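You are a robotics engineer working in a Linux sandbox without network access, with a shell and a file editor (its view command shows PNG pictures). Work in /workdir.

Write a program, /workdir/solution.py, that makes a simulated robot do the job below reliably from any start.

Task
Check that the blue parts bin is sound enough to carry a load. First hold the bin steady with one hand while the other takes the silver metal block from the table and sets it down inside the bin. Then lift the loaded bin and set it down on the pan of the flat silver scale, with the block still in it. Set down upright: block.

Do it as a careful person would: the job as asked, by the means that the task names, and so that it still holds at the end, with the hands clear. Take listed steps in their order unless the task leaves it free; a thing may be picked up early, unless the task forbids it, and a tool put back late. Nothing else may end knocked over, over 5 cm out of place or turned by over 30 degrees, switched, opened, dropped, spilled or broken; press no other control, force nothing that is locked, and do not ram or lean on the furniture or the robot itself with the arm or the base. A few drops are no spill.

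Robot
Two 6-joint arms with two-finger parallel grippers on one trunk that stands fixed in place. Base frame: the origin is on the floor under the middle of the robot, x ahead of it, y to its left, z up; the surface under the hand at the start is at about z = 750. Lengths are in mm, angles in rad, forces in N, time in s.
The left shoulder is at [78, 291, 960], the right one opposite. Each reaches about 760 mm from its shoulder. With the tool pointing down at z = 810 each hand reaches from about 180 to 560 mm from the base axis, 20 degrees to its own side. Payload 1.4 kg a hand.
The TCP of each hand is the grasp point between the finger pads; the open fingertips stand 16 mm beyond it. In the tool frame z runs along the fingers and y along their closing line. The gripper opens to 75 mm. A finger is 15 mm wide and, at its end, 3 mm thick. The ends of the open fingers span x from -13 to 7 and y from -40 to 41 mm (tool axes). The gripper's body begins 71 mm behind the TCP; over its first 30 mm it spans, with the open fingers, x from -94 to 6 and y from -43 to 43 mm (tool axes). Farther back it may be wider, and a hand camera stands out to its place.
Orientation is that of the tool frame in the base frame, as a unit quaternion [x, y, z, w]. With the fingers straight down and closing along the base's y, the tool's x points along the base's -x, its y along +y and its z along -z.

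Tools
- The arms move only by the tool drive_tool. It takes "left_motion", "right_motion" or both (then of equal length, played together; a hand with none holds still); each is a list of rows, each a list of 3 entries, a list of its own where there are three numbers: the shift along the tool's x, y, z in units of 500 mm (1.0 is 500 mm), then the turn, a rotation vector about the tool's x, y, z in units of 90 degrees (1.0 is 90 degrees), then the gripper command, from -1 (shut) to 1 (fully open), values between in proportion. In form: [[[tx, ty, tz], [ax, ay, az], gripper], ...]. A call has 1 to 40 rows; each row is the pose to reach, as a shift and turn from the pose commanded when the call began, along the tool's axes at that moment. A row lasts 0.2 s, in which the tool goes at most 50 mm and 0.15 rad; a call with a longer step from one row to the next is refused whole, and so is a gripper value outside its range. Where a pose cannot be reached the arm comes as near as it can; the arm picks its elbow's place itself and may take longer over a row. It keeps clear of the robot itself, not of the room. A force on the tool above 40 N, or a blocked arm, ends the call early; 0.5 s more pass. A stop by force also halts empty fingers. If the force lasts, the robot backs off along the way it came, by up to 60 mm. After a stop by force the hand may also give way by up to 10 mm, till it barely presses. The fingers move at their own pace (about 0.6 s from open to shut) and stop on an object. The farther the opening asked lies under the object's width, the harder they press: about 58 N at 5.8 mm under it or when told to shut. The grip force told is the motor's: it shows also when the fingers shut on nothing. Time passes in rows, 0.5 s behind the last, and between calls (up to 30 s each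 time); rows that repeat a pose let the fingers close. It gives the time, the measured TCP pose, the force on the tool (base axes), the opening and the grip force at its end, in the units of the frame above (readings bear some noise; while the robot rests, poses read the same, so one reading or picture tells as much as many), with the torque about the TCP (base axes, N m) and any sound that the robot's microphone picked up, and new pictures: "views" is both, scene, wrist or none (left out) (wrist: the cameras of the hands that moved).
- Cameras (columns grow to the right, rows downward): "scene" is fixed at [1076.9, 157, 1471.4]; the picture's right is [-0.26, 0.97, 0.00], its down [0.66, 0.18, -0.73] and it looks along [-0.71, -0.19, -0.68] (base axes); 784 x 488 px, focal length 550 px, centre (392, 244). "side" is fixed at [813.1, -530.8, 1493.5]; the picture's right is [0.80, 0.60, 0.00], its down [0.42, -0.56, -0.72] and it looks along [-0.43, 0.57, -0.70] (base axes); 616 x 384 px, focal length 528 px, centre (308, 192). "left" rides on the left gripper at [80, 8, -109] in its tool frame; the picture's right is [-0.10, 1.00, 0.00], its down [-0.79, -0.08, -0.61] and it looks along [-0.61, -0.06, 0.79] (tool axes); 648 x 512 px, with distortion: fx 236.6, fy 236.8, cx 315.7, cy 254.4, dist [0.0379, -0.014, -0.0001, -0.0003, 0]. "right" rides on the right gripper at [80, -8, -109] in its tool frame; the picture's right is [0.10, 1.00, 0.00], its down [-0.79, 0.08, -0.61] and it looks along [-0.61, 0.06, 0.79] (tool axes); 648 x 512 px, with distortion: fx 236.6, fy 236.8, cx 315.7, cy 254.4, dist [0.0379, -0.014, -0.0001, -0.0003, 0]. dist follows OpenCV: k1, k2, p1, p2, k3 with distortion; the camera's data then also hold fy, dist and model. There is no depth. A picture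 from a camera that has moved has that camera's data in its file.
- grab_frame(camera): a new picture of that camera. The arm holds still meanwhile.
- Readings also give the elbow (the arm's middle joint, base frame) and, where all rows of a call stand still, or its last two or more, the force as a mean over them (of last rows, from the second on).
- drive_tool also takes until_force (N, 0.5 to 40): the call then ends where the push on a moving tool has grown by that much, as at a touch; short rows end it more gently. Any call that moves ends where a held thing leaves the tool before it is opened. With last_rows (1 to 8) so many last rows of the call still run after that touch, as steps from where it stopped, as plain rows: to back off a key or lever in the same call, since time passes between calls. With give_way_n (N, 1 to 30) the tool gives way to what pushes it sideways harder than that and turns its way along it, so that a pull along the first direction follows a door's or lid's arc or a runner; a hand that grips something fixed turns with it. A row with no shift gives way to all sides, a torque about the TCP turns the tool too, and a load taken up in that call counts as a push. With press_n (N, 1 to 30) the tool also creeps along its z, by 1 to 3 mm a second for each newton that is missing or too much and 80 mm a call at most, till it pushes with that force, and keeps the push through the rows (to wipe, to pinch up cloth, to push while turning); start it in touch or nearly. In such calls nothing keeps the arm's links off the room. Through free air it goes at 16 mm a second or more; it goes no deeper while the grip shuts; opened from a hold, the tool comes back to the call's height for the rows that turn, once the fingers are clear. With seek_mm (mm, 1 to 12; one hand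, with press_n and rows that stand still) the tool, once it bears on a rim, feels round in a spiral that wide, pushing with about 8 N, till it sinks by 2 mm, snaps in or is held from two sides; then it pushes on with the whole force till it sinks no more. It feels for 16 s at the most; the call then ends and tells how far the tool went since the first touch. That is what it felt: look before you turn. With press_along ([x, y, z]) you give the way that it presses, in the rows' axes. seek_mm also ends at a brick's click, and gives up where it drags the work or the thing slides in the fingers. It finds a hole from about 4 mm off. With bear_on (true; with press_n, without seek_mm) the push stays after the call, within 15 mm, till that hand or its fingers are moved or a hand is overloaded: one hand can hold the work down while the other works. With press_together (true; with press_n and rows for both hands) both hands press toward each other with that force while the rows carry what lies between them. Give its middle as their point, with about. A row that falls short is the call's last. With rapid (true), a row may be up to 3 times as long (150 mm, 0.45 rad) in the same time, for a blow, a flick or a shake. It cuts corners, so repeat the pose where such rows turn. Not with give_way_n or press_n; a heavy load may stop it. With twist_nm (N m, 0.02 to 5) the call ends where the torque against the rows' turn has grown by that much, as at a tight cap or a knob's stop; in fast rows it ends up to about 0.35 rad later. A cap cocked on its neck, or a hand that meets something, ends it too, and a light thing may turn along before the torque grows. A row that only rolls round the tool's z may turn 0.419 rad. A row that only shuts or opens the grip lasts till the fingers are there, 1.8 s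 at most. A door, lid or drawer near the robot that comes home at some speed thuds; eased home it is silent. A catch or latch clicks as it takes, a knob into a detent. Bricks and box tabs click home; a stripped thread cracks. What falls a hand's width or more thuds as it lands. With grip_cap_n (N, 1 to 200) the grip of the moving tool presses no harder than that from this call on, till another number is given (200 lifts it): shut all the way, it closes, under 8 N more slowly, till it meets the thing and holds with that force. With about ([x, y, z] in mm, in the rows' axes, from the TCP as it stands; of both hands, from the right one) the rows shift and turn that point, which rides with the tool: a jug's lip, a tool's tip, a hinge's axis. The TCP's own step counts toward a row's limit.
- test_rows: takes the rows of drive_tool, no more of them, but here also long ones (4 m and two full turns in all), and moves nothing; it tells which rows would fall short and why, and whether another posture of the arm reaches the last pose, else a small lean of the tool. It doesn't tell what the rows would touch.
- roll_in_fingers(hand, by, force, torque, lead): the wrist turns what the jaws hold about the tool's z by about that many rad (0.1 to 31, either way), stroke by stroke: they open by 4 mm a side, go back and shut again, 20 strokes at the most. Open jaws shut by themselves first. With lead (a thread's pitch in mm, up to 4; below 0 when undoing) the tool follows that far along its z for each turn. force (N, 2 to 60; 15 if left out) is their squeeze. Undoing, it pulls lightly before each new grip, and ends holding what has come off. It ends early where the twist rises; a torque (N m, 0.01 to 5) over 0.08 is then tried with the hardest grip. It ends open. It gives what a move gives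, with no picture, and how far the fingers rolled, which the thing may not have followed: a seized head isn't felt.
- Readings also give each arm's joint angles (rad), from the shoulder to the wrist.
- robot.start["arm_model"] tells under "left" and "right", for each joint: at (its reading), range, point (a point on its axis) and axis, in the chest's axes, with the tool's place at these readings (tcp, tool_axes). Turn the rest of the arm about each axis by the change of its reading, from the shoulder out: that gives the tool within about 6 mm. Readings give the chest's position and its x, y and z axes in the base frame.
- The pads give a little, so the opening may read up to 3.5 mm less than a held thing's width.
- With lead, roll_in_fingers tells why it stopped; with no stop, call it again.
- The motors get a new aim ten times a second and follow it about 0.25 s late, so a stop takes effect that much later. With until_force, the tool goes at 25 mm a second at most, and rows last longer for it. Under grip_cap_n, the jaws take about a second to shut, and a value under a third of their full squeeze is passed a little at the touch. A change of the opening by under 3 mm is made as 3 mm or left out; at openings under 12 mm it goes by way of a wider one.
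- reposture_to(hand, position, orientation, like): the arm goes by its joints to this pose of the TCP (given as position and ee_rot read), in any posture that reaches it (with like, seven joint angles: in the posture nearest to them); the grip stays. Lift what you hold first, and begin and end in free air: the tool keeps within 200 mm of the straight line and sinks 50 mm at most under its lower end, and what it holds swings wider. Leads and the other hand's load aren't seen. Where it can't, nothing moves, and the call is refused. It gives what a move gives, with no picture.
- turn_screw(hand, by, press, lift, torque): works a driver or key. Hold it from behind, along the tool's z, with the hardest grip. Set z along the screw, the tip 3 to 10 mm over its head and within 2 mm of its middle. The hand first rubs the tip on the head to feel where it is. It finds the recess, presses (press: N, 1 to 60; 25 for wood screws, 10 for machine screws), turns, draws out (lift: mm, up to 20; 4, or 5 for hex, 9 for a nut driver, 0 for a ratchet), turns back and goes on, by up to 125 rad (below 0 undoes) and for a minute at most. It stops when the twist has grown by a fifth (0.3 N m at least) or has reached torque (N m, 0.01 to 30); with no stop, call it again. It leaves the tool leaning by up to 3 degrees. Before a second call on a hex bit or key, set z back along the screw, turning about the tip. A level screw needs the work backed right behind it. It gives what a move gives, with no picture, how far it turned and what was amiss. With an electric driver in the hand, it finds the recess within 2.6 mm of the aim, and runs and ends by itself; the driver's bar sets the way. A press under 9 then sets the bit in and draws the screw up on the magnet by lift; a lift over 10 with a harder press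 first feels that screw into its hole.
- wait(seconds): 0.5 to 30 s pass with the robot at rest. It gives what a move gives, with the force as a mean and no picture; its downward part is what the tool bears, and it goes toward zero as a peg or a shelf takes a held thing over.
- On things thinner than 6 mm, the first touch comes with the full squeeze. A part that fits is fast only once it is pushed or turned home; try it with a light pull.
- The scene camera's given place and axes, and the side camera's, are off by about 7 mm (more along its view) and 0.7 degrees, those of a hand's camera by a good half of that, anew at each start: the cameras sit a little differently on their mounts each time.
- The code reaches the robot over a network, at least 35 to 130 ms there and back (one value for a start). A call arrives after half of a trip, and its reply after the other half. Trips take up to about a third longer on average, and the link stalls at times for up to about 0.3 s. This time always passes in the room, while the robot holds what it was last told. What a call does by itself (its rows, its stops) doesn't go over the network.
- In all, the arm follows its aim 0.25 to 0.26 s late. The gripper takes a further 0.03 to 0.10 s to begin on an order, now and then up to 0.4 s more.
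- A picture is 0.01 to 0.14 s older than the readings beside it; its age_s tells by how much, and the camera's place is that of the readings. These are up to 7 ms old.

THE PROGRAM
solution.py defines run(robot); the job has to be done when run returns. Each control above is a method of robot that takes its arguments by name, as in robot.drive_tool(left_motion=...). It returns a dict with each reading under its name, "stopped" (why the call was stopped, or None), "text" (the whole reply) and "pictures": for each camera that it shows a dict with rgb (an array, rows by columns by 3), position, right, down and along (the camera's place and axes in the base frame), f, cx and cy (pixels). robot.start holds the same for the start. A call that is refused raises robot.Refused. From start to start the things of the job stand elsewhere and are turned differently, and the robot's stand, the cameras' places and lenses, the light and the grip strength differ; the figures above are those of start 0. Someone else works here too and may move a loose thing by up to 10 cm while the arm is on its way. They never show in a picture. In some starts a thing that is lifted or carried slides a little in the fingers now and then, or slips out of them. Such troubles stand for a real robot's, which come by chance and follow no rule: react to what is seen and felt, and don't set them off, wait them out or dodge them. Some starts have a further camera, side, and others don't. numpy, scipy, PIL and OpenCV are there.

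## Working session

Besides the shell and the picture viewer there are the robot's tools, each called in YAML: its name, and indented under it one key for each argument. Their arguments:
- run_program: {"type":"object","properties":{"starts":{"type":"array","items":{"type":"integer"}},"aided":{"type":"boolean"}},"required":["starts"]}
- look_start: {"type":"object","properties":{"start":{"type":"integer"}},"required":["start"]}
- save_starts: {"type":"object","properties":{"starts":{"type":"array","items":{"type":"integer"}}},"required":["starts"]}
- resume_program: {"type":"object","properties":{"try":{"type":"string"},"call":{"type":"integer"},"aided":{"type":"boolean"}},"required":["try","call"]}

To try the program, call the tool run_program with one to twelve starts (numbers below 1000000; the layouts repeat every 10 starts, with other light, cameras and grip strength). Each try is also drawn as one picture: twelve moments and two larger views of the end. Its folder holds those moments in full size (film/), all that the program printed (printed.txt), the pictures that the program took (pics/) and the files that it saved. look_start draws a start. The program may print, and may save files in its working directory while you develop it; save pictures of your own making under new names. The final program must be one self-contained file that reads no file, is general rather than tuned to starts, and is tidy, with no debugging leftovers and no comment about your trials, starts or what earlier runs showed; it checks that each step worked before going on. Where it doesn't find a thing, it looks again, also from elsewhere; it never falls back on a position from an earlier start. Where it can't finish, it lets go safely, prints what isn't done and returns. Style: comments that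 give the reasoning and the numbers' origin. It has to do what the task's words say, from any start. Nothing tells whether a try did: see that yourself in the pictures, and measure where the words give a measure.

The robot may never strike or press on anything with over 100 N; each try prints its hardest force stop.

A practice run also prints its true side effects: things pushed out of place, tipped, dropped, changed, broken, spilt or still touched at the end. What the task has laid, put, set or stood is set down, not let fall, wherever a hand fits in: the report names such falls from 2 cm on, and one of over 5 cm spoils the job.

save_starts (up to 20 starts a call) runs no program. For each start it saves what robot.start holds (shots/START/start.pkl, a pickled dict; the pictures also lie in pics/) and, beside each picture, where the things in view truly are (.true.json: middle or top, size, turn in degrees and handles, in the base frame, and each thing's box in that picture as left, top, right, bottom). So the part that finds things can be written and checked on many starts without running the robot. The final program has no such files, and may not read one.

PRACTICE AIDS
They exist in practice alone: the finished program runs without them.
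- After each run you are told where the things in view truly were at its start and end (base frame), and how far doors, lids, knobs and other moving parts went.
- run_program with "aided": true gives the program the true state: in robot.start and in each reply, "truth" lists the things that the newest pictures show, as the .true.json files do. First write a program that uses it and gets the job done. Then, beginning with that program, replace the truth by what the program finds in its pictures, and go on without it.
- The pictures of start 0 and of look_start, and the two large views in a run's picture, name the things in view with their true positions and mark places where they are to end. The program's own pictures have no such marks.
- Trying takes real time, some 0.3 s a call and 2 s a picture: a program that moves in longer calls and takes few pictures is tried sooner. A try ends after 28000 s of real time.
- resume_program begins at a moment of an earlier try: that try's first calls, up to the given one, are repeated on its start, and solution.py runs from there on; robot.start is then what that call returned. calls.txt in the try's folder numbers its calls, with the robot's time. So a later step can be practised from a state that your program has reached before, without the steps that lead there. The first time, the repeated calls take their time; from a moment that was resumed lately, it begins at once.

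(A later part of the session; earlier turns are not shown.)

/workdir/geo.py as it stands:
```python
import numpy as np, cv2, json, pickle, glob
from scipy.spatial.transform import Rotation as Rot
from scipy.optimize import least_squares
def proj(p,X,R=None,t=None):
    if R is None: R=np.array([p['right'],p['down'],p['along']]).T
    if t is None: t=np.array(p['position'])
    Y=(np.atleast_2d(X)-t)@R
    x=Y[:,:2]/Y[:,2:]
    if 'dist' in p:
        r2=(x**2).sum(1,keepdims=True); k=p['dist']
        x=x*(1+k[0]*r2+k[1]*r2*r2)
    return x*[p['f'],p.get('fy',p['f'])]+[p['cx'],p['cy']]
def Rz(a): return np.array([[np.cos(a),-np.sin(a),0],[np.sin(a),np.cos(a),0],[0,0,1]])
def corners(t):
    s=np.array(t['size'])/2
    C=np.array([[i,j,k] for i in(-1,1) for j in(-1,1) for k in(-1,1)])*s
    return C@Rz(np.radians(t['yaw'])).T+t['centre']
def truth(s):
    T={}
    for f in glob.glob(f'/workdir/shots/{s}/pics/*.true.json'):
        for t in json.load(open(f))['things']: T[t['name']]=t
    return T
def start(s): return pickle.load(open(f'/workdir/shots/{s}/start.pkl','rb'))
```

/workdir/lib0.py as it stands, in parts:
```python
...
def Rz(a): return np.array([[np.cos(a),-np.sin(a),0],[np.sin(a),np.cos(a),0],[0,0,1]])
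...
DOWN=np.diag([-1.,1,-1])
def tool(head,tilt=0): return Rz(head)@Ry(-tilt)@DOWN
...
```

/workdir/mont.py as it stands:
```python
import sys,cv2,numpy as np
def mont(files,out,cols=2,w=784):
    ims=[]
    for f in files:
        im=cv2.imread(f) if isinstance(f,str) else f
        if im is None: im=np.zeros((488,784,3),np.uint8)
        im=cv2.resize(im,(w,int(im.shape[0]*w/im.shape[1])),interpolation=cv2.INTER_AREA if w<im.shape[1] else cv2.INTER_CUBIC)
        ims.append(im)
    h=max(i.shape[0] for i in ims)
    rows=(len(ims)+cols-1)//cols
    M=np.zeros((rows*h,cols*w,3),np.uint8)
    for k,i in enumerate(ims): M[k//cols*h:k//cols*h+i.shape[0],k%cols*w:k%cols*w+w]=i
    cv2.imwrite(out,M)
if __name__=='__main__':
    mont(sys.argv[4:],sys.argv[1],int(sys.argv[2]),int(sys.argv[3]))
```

View /workdir/v/a.png

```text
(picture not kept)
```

View /workdir/v/b.png

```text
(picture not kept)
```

```bash
cd /workdir; ls; python3 - <<'E'
from geo import *
from mont import mont
# overlay a tool-frame grid (x-z plane at the near finger's y) on side views
out=[]
for s,c,h,b,y in [(8,'side','right',(200,40,400,220),-45),(15,'scene','right',None,-45),(19,'scene','right',None,-45),(13,'scene','left',None,45)]:
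    st=start(s); p=st['pictures'][c]
    P=np.array(st[h+'_position']); R=Rot.from_quat(st[h+'_ee_rot']).as_matrix()
    u=proj(p,P+R@[-10,0,-60])[0]
    k=5; x0,y0=int(u[0]-110),int(max(u[1]-110,0))
    im=cv2.cvtColor(p['rgb'],cv2.COLOR_RGB2BGR)
    im=cv2.resize((255*(im[y0:y0+190,max(x0,0):x0+220]/255.)**.6).astype(np.uint8),None,fx=4,fy=4,interpolation=cv2.INTER_CUBIC); x0=max(x0,0)
    def pt(X): 
        v=proj(p,P+R@np.array(X))[0]; return (int((v[0]-x0)*4),int((v[1]-y0)*4))
    for x in range(-100,21,20): cv2.line(im,pt([x,y,16]),pt([x,y,-104]),(0,255,0) if x else (0,0,255),1)
    for z in range(16,-105,-20): cv2.line(im,pt([-100,y,z]),pt([20,y,z]),(0,255,0),1)
    cv2.circle(im,pt([80,-8 if h=='right' else 8,-109]),4,(0,0,255),-1)
    out.append(im)
mont(out,'v/a.png',2,880)
E
```

```text
geo.py
lib0.py
mont.py
pics
runs
shots
solution.py
start0
summ.py
v
```

View /workdir/v/a.png

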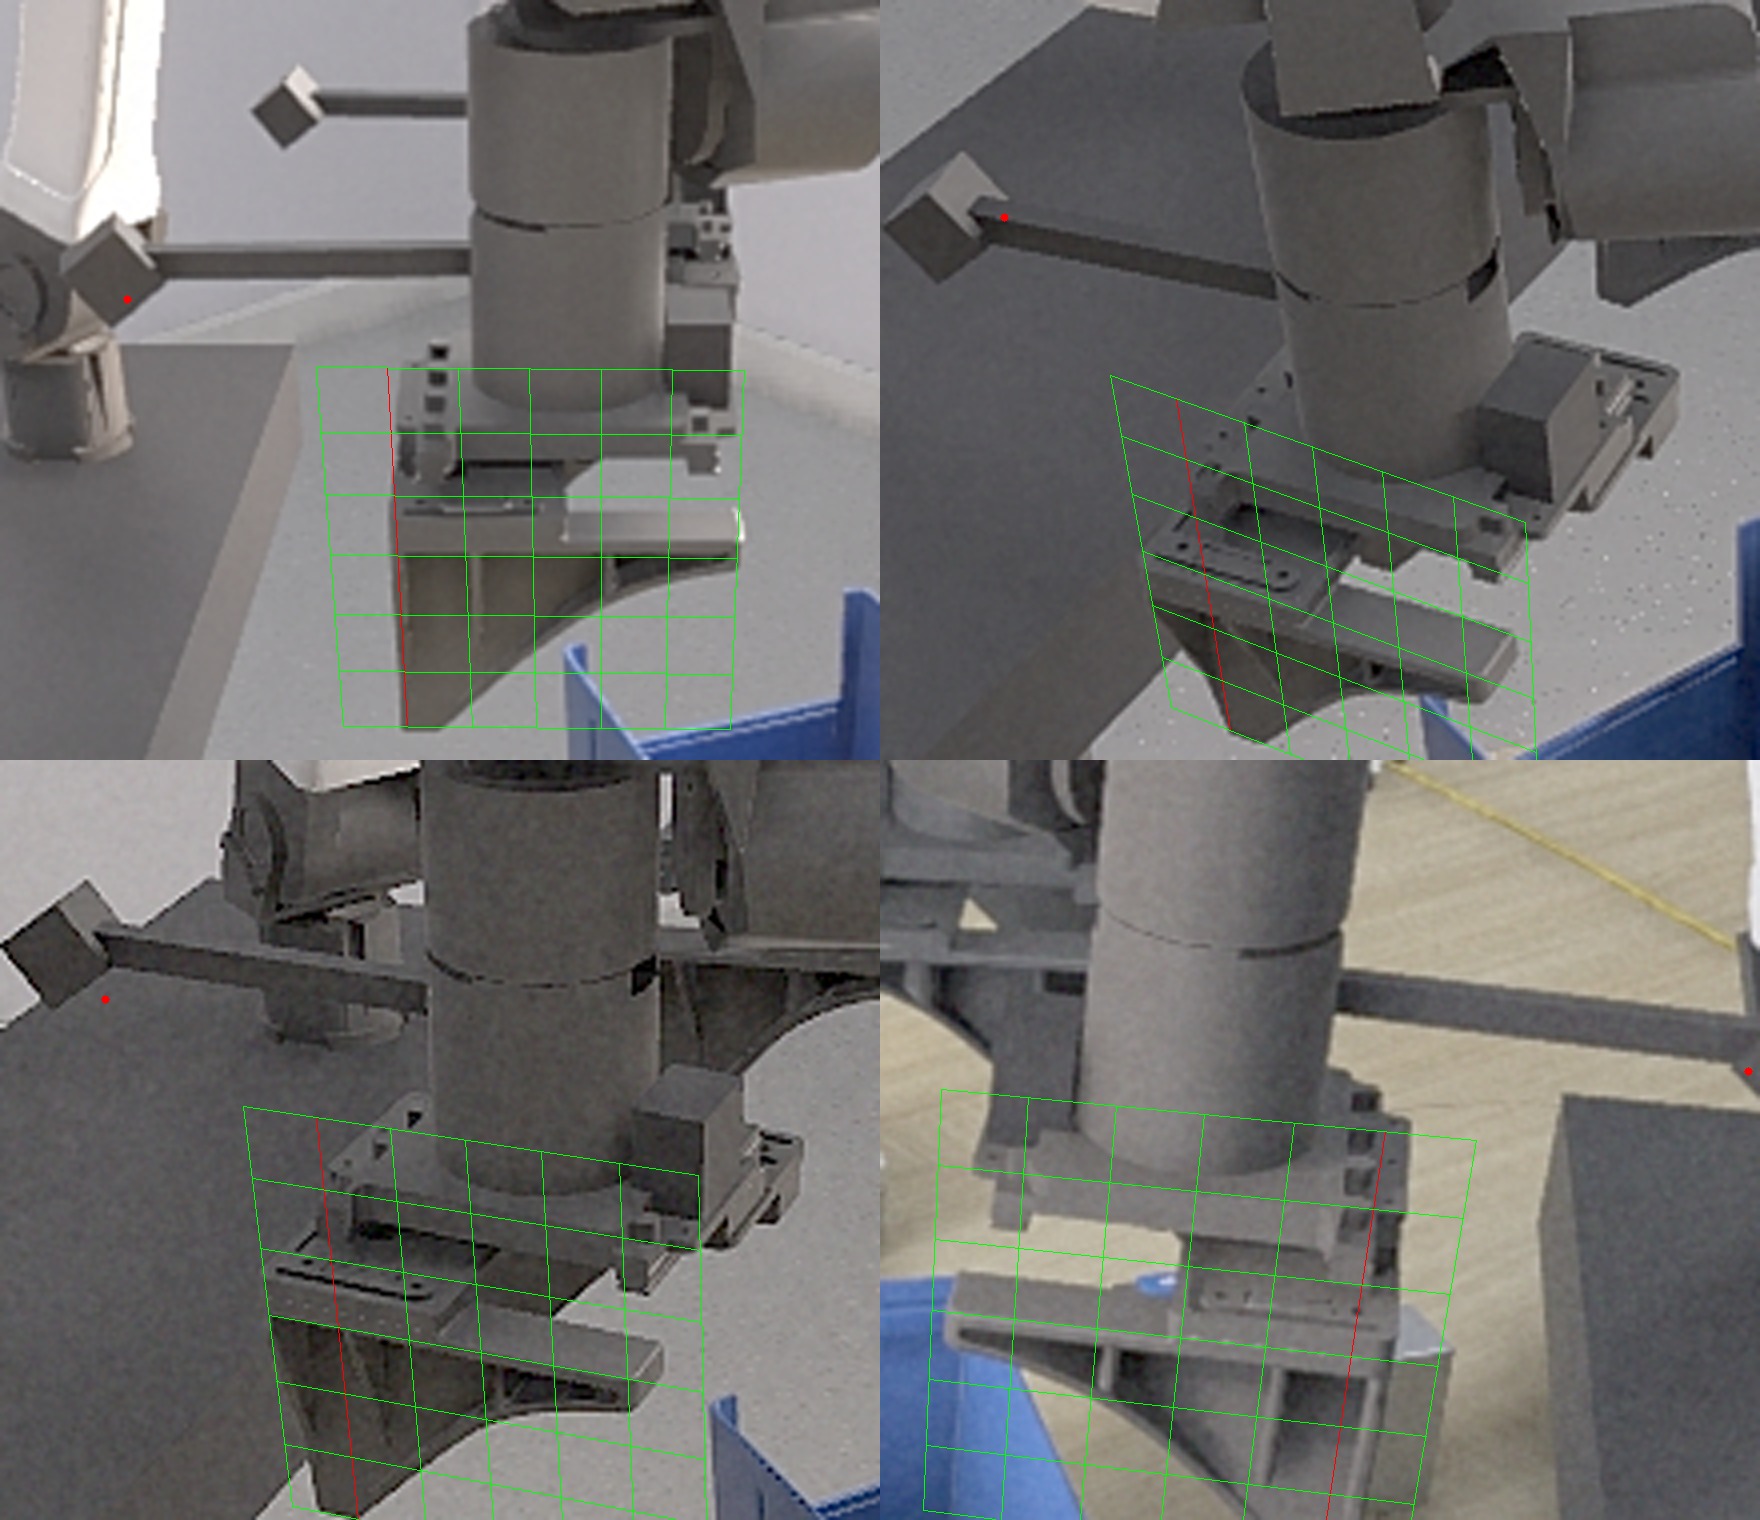

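```bash
cd /workdir; mkdir -p src; cat > kin_try.py <<'E'
import numpy as np
from geo import *
from lib0 import tool,Ry,DOWN
def ik(side,p,R):
    p=np.atleast_2d(p); R=R.reshape(-1,3,3)
    W=p+R@np.array([-44.,0,-166])
    v=W[:,:2]-[60,300*side]; rad=np.linalg.norm(v,axis=1); er=np.c_[v/rad[:,None],0*rad]; et=np.c_[-er[:,1],er[:,0],0*rad]
    a=R[:,:,2]; at=(a*et).sum(1); phi=np.arctan2((a*er).sum(1),a[:,2])%(2*np.pi)
    r=rad-74.1*np.sin(phi)-20; h=W[:,2]-74.1*np.cos(phi)-960; D=np.hypot(r,h)
    b=np.arccos(np.clip((D*D-264**2-252.3**2)/(2*264*252.3),-1,1))
    q2=np.arctan2(r,h)-np.arctan2(252.3*np.sin(b),264+252.3*np.cos(b)); q3=b+.2404; q4=phi-q2-q3
    u=-np.cos(phi)[:,None]*er+np.sin(phi)[:,None]*[0,0,1]
    q6=np.arctan2((np.cross(u,-R[:,:,0])*-a).sum(1),(u*-R[:,:,0]).sum(1))
    return np.c_[np.arctan2(v[:,1],v[:,0]),q2,q3,q4,np.arcsin(at),q6],D
if __name__=='__main__':
    st=start(0)
    for h,s in(('left',1),('right',-1)):
        print(ik(s,st[h+'_position'],Rot.from_quat(st[h+'_ee_rot']).as_matrix()),st[h+'_joint angles'])
    # final placements: bin long axis heading vs least offset from the pan centre that clears the button, and least tilt that reaches
    for pan,syaw in(((677,143),-135),((713,107),-135),((677,72),-135),((677,214),-135),((578,180),-90)):
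        pan=np.array(pan,float); btn=pan+(Rz(np.radians(syaw))@[55,-104,0])[:2]
        print('pan',pan)
        for hd in range(-60,61,15):
            a=np.radians(hd); ex=np.array([np.cos(a),np.sin(a)]); ey=np.array([-ex[1],ex[0]])
            best=None
            for ox in np.arange(-50,51,2.5):
                for oy in np.arange(-50,51,2.5):
                    c=pan+[ox,oy]; d=np.abs([(btn-c)@ex,(btn-c)@ey])-[115,73]
                    if np.linalg.norm(np.maximum(d,0))-9>=15 and (best is None or np.hypot(ox,oy)<best[0]): best=(np.hypot(ox,oy),c)
            c=best[1]; out=[]
            for tilt in (20,30,40,50):
                out.append([int(ik(1,np.r_[c+73*ey+sft*ex,768+95+20],tool(a,np.radians(tilt)))[1][0]) for sft in (0,-40)])
            print('  heading',hd,'offset %.0f'%best[0],out)
E
python3 kin_try.py
```

```text
(array([[-0.49,  0.18,  1.67,  1.29, -0.01,  0.49]]), array([389.37])) [0.487, 0.18, 0.0, 1.672, 1.292, 1.567, 0.487]
(array([[ 0.54,  0.26,  1.57,  1.31,  0.01, -0.53]]), array([406.63])) [0.538, 0.262, 0.0, 1.569, 1.307, 1.564, 0.534]
pan [677. 143.]
  heading -60 offset 18 [[676, 654], [649, 629], [623, 604], [597, 580]]
  heading -45 offset 35 [[672, 641], [637, 607], [602, 573], [568, 540]]
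  heading -30 offset 25 [[647, 611], [607, 572], [568, 533], [530, 496]]
  heading -15 offset 22 [[624, 586], [582, 543], [540, 502], [500, 462]]
  heading 0 offset 28 [[611, 573], [569, 531], [527, 489], [488, 450]]
  heading 15 offset 35 [[588, 555], [550, 517], [512, 480], [476, 444]]
  heading 30 offset 11 [[567, 540], [535, 509], [503, 479], [471, 448]]
  heading 45 offset 0 [[557, 539], [534, 518], [511, 498], [489, 478]]
  heading 60 offset 0 [[560, 552], [549, 544], [539, 538], [530, 533]]
pan [713. 107.]
  heading -60 offset 18 [[715, 691], [687, 665], [659, 639], [632, 613]]
  heading -45 offset 35 [[712, 681], [676, 645], [641, 610], [606, 576]]
  heading -30 offset 25 [[686, 650], [646, 610], [606, 570], [569, 533]]
  heading -15 offset 22 [[664, 625], [621, 583], [580, 541], [540, 501]]
  heading 0 offset 28 [[651, 613], [609, 571], [568, 530], [529, 491]]
  heading 15 offset 35 [[630, 597], [593, 561], [556, 524], [520, 489]]
  heading 30 offset 11 [[609, 583], [578, 553], [547, 524], [517, 495]]
  heading 45 offset 0 [[599, 582], [578, 563], [557, 545], [536, 526]]
  heading 60 offset 0 [[603, 597], [594, 591], [586, 586], [579, 582]]
pan [677.  72.]
  heading -60 offset 18 [[687, 661], [657, 633], [627, 605], [598, 577]]
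  heading -45 offset 35 [[686, 653], [649, 616], [612, 580], [576, 545]]
  heading -30 offset 25 [[659, 622], [618, 581], [578, 541], [539, 503]]
  heading -15 offset 22 [[637, 598], [594, 556], [553, 514], [513, 474]]
  heading 0 offset 28 [[625, 587], [583, 546], [542, 505], [503, 466]]
  heading 15 offset 35 [[607, 576], [571, 541], [536, 506], [501, 472]]
  heading 30 offset 11 [[586, 562], [558, 535], [529, 509], [501, 482]]
  heading 45 offset 0 [[578, 563], [559, 547], [541, 532], [524, 518]]
  heading 60 offset 0 [[583, 580], [577, 577], [573, 576], [570, 576]]
pan [677. 214.]
  heading -60 offset 18 [[672, 653], [649, 633], [627, 612], [605, 592]]
  heading -45 offset 35 [[665, 637], [633, 606], [600, 575], [569, 544]]
  heading -30 offset 25 [[641, 608], [604, 571], [566, 534], [530, 498]]
  heading -15 offset 22 [[618, 581], [577, 540], [536, 499], [497, 459]]
  heading 0 offset 28 [[606, 567], [563, 525], [521, 483], [481, 443]]
  heading 15 offset 35 [[577, 542], [537, 502], [497, 463], [459, 424]]
  heading 30 offset 11 [[557, 526], [521, 492], [486, 458], [452, 424]]
  heading 45 offset 0 [[545, 522], [517, 497], [490, 472], [463, 446]]
  heading 60 offset 0 [[545, 533], [529, 519], [513, 507], [498, 496]]
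pan [578. 180.]
  heading -60 offset 0 [[566, 546], [541, 522], [516, 499], [490, 476]]
  heading -45 offset 0 [[547, 518], [514, 487], [480, 455], [448, 424]]
  heading -30 offset 0 [[526, 492], [487, 454], [449, 416], [411, 379]]
  heading -15 offset 18 [[507, 470], [466, 429], [424, 388], [384, 347]]
  heading 0 offset 35 [[520, 483], [478, 440], [436, 398], [395, 357]]
  heading 15 offset 25 [[492, 457], [452, 418], [412, 378], [374, 340]]
  heading 30 offset 22 [[479, 450], [445, 418], [411, 385], [377, 353]]
  heading 45 offset 28 [[473, 452], [447, 429], [422, 407], [396, 384]]
  heading 60 offset 35 [[492, 485], [481, 477], [471, 471], [463, 468]]
```

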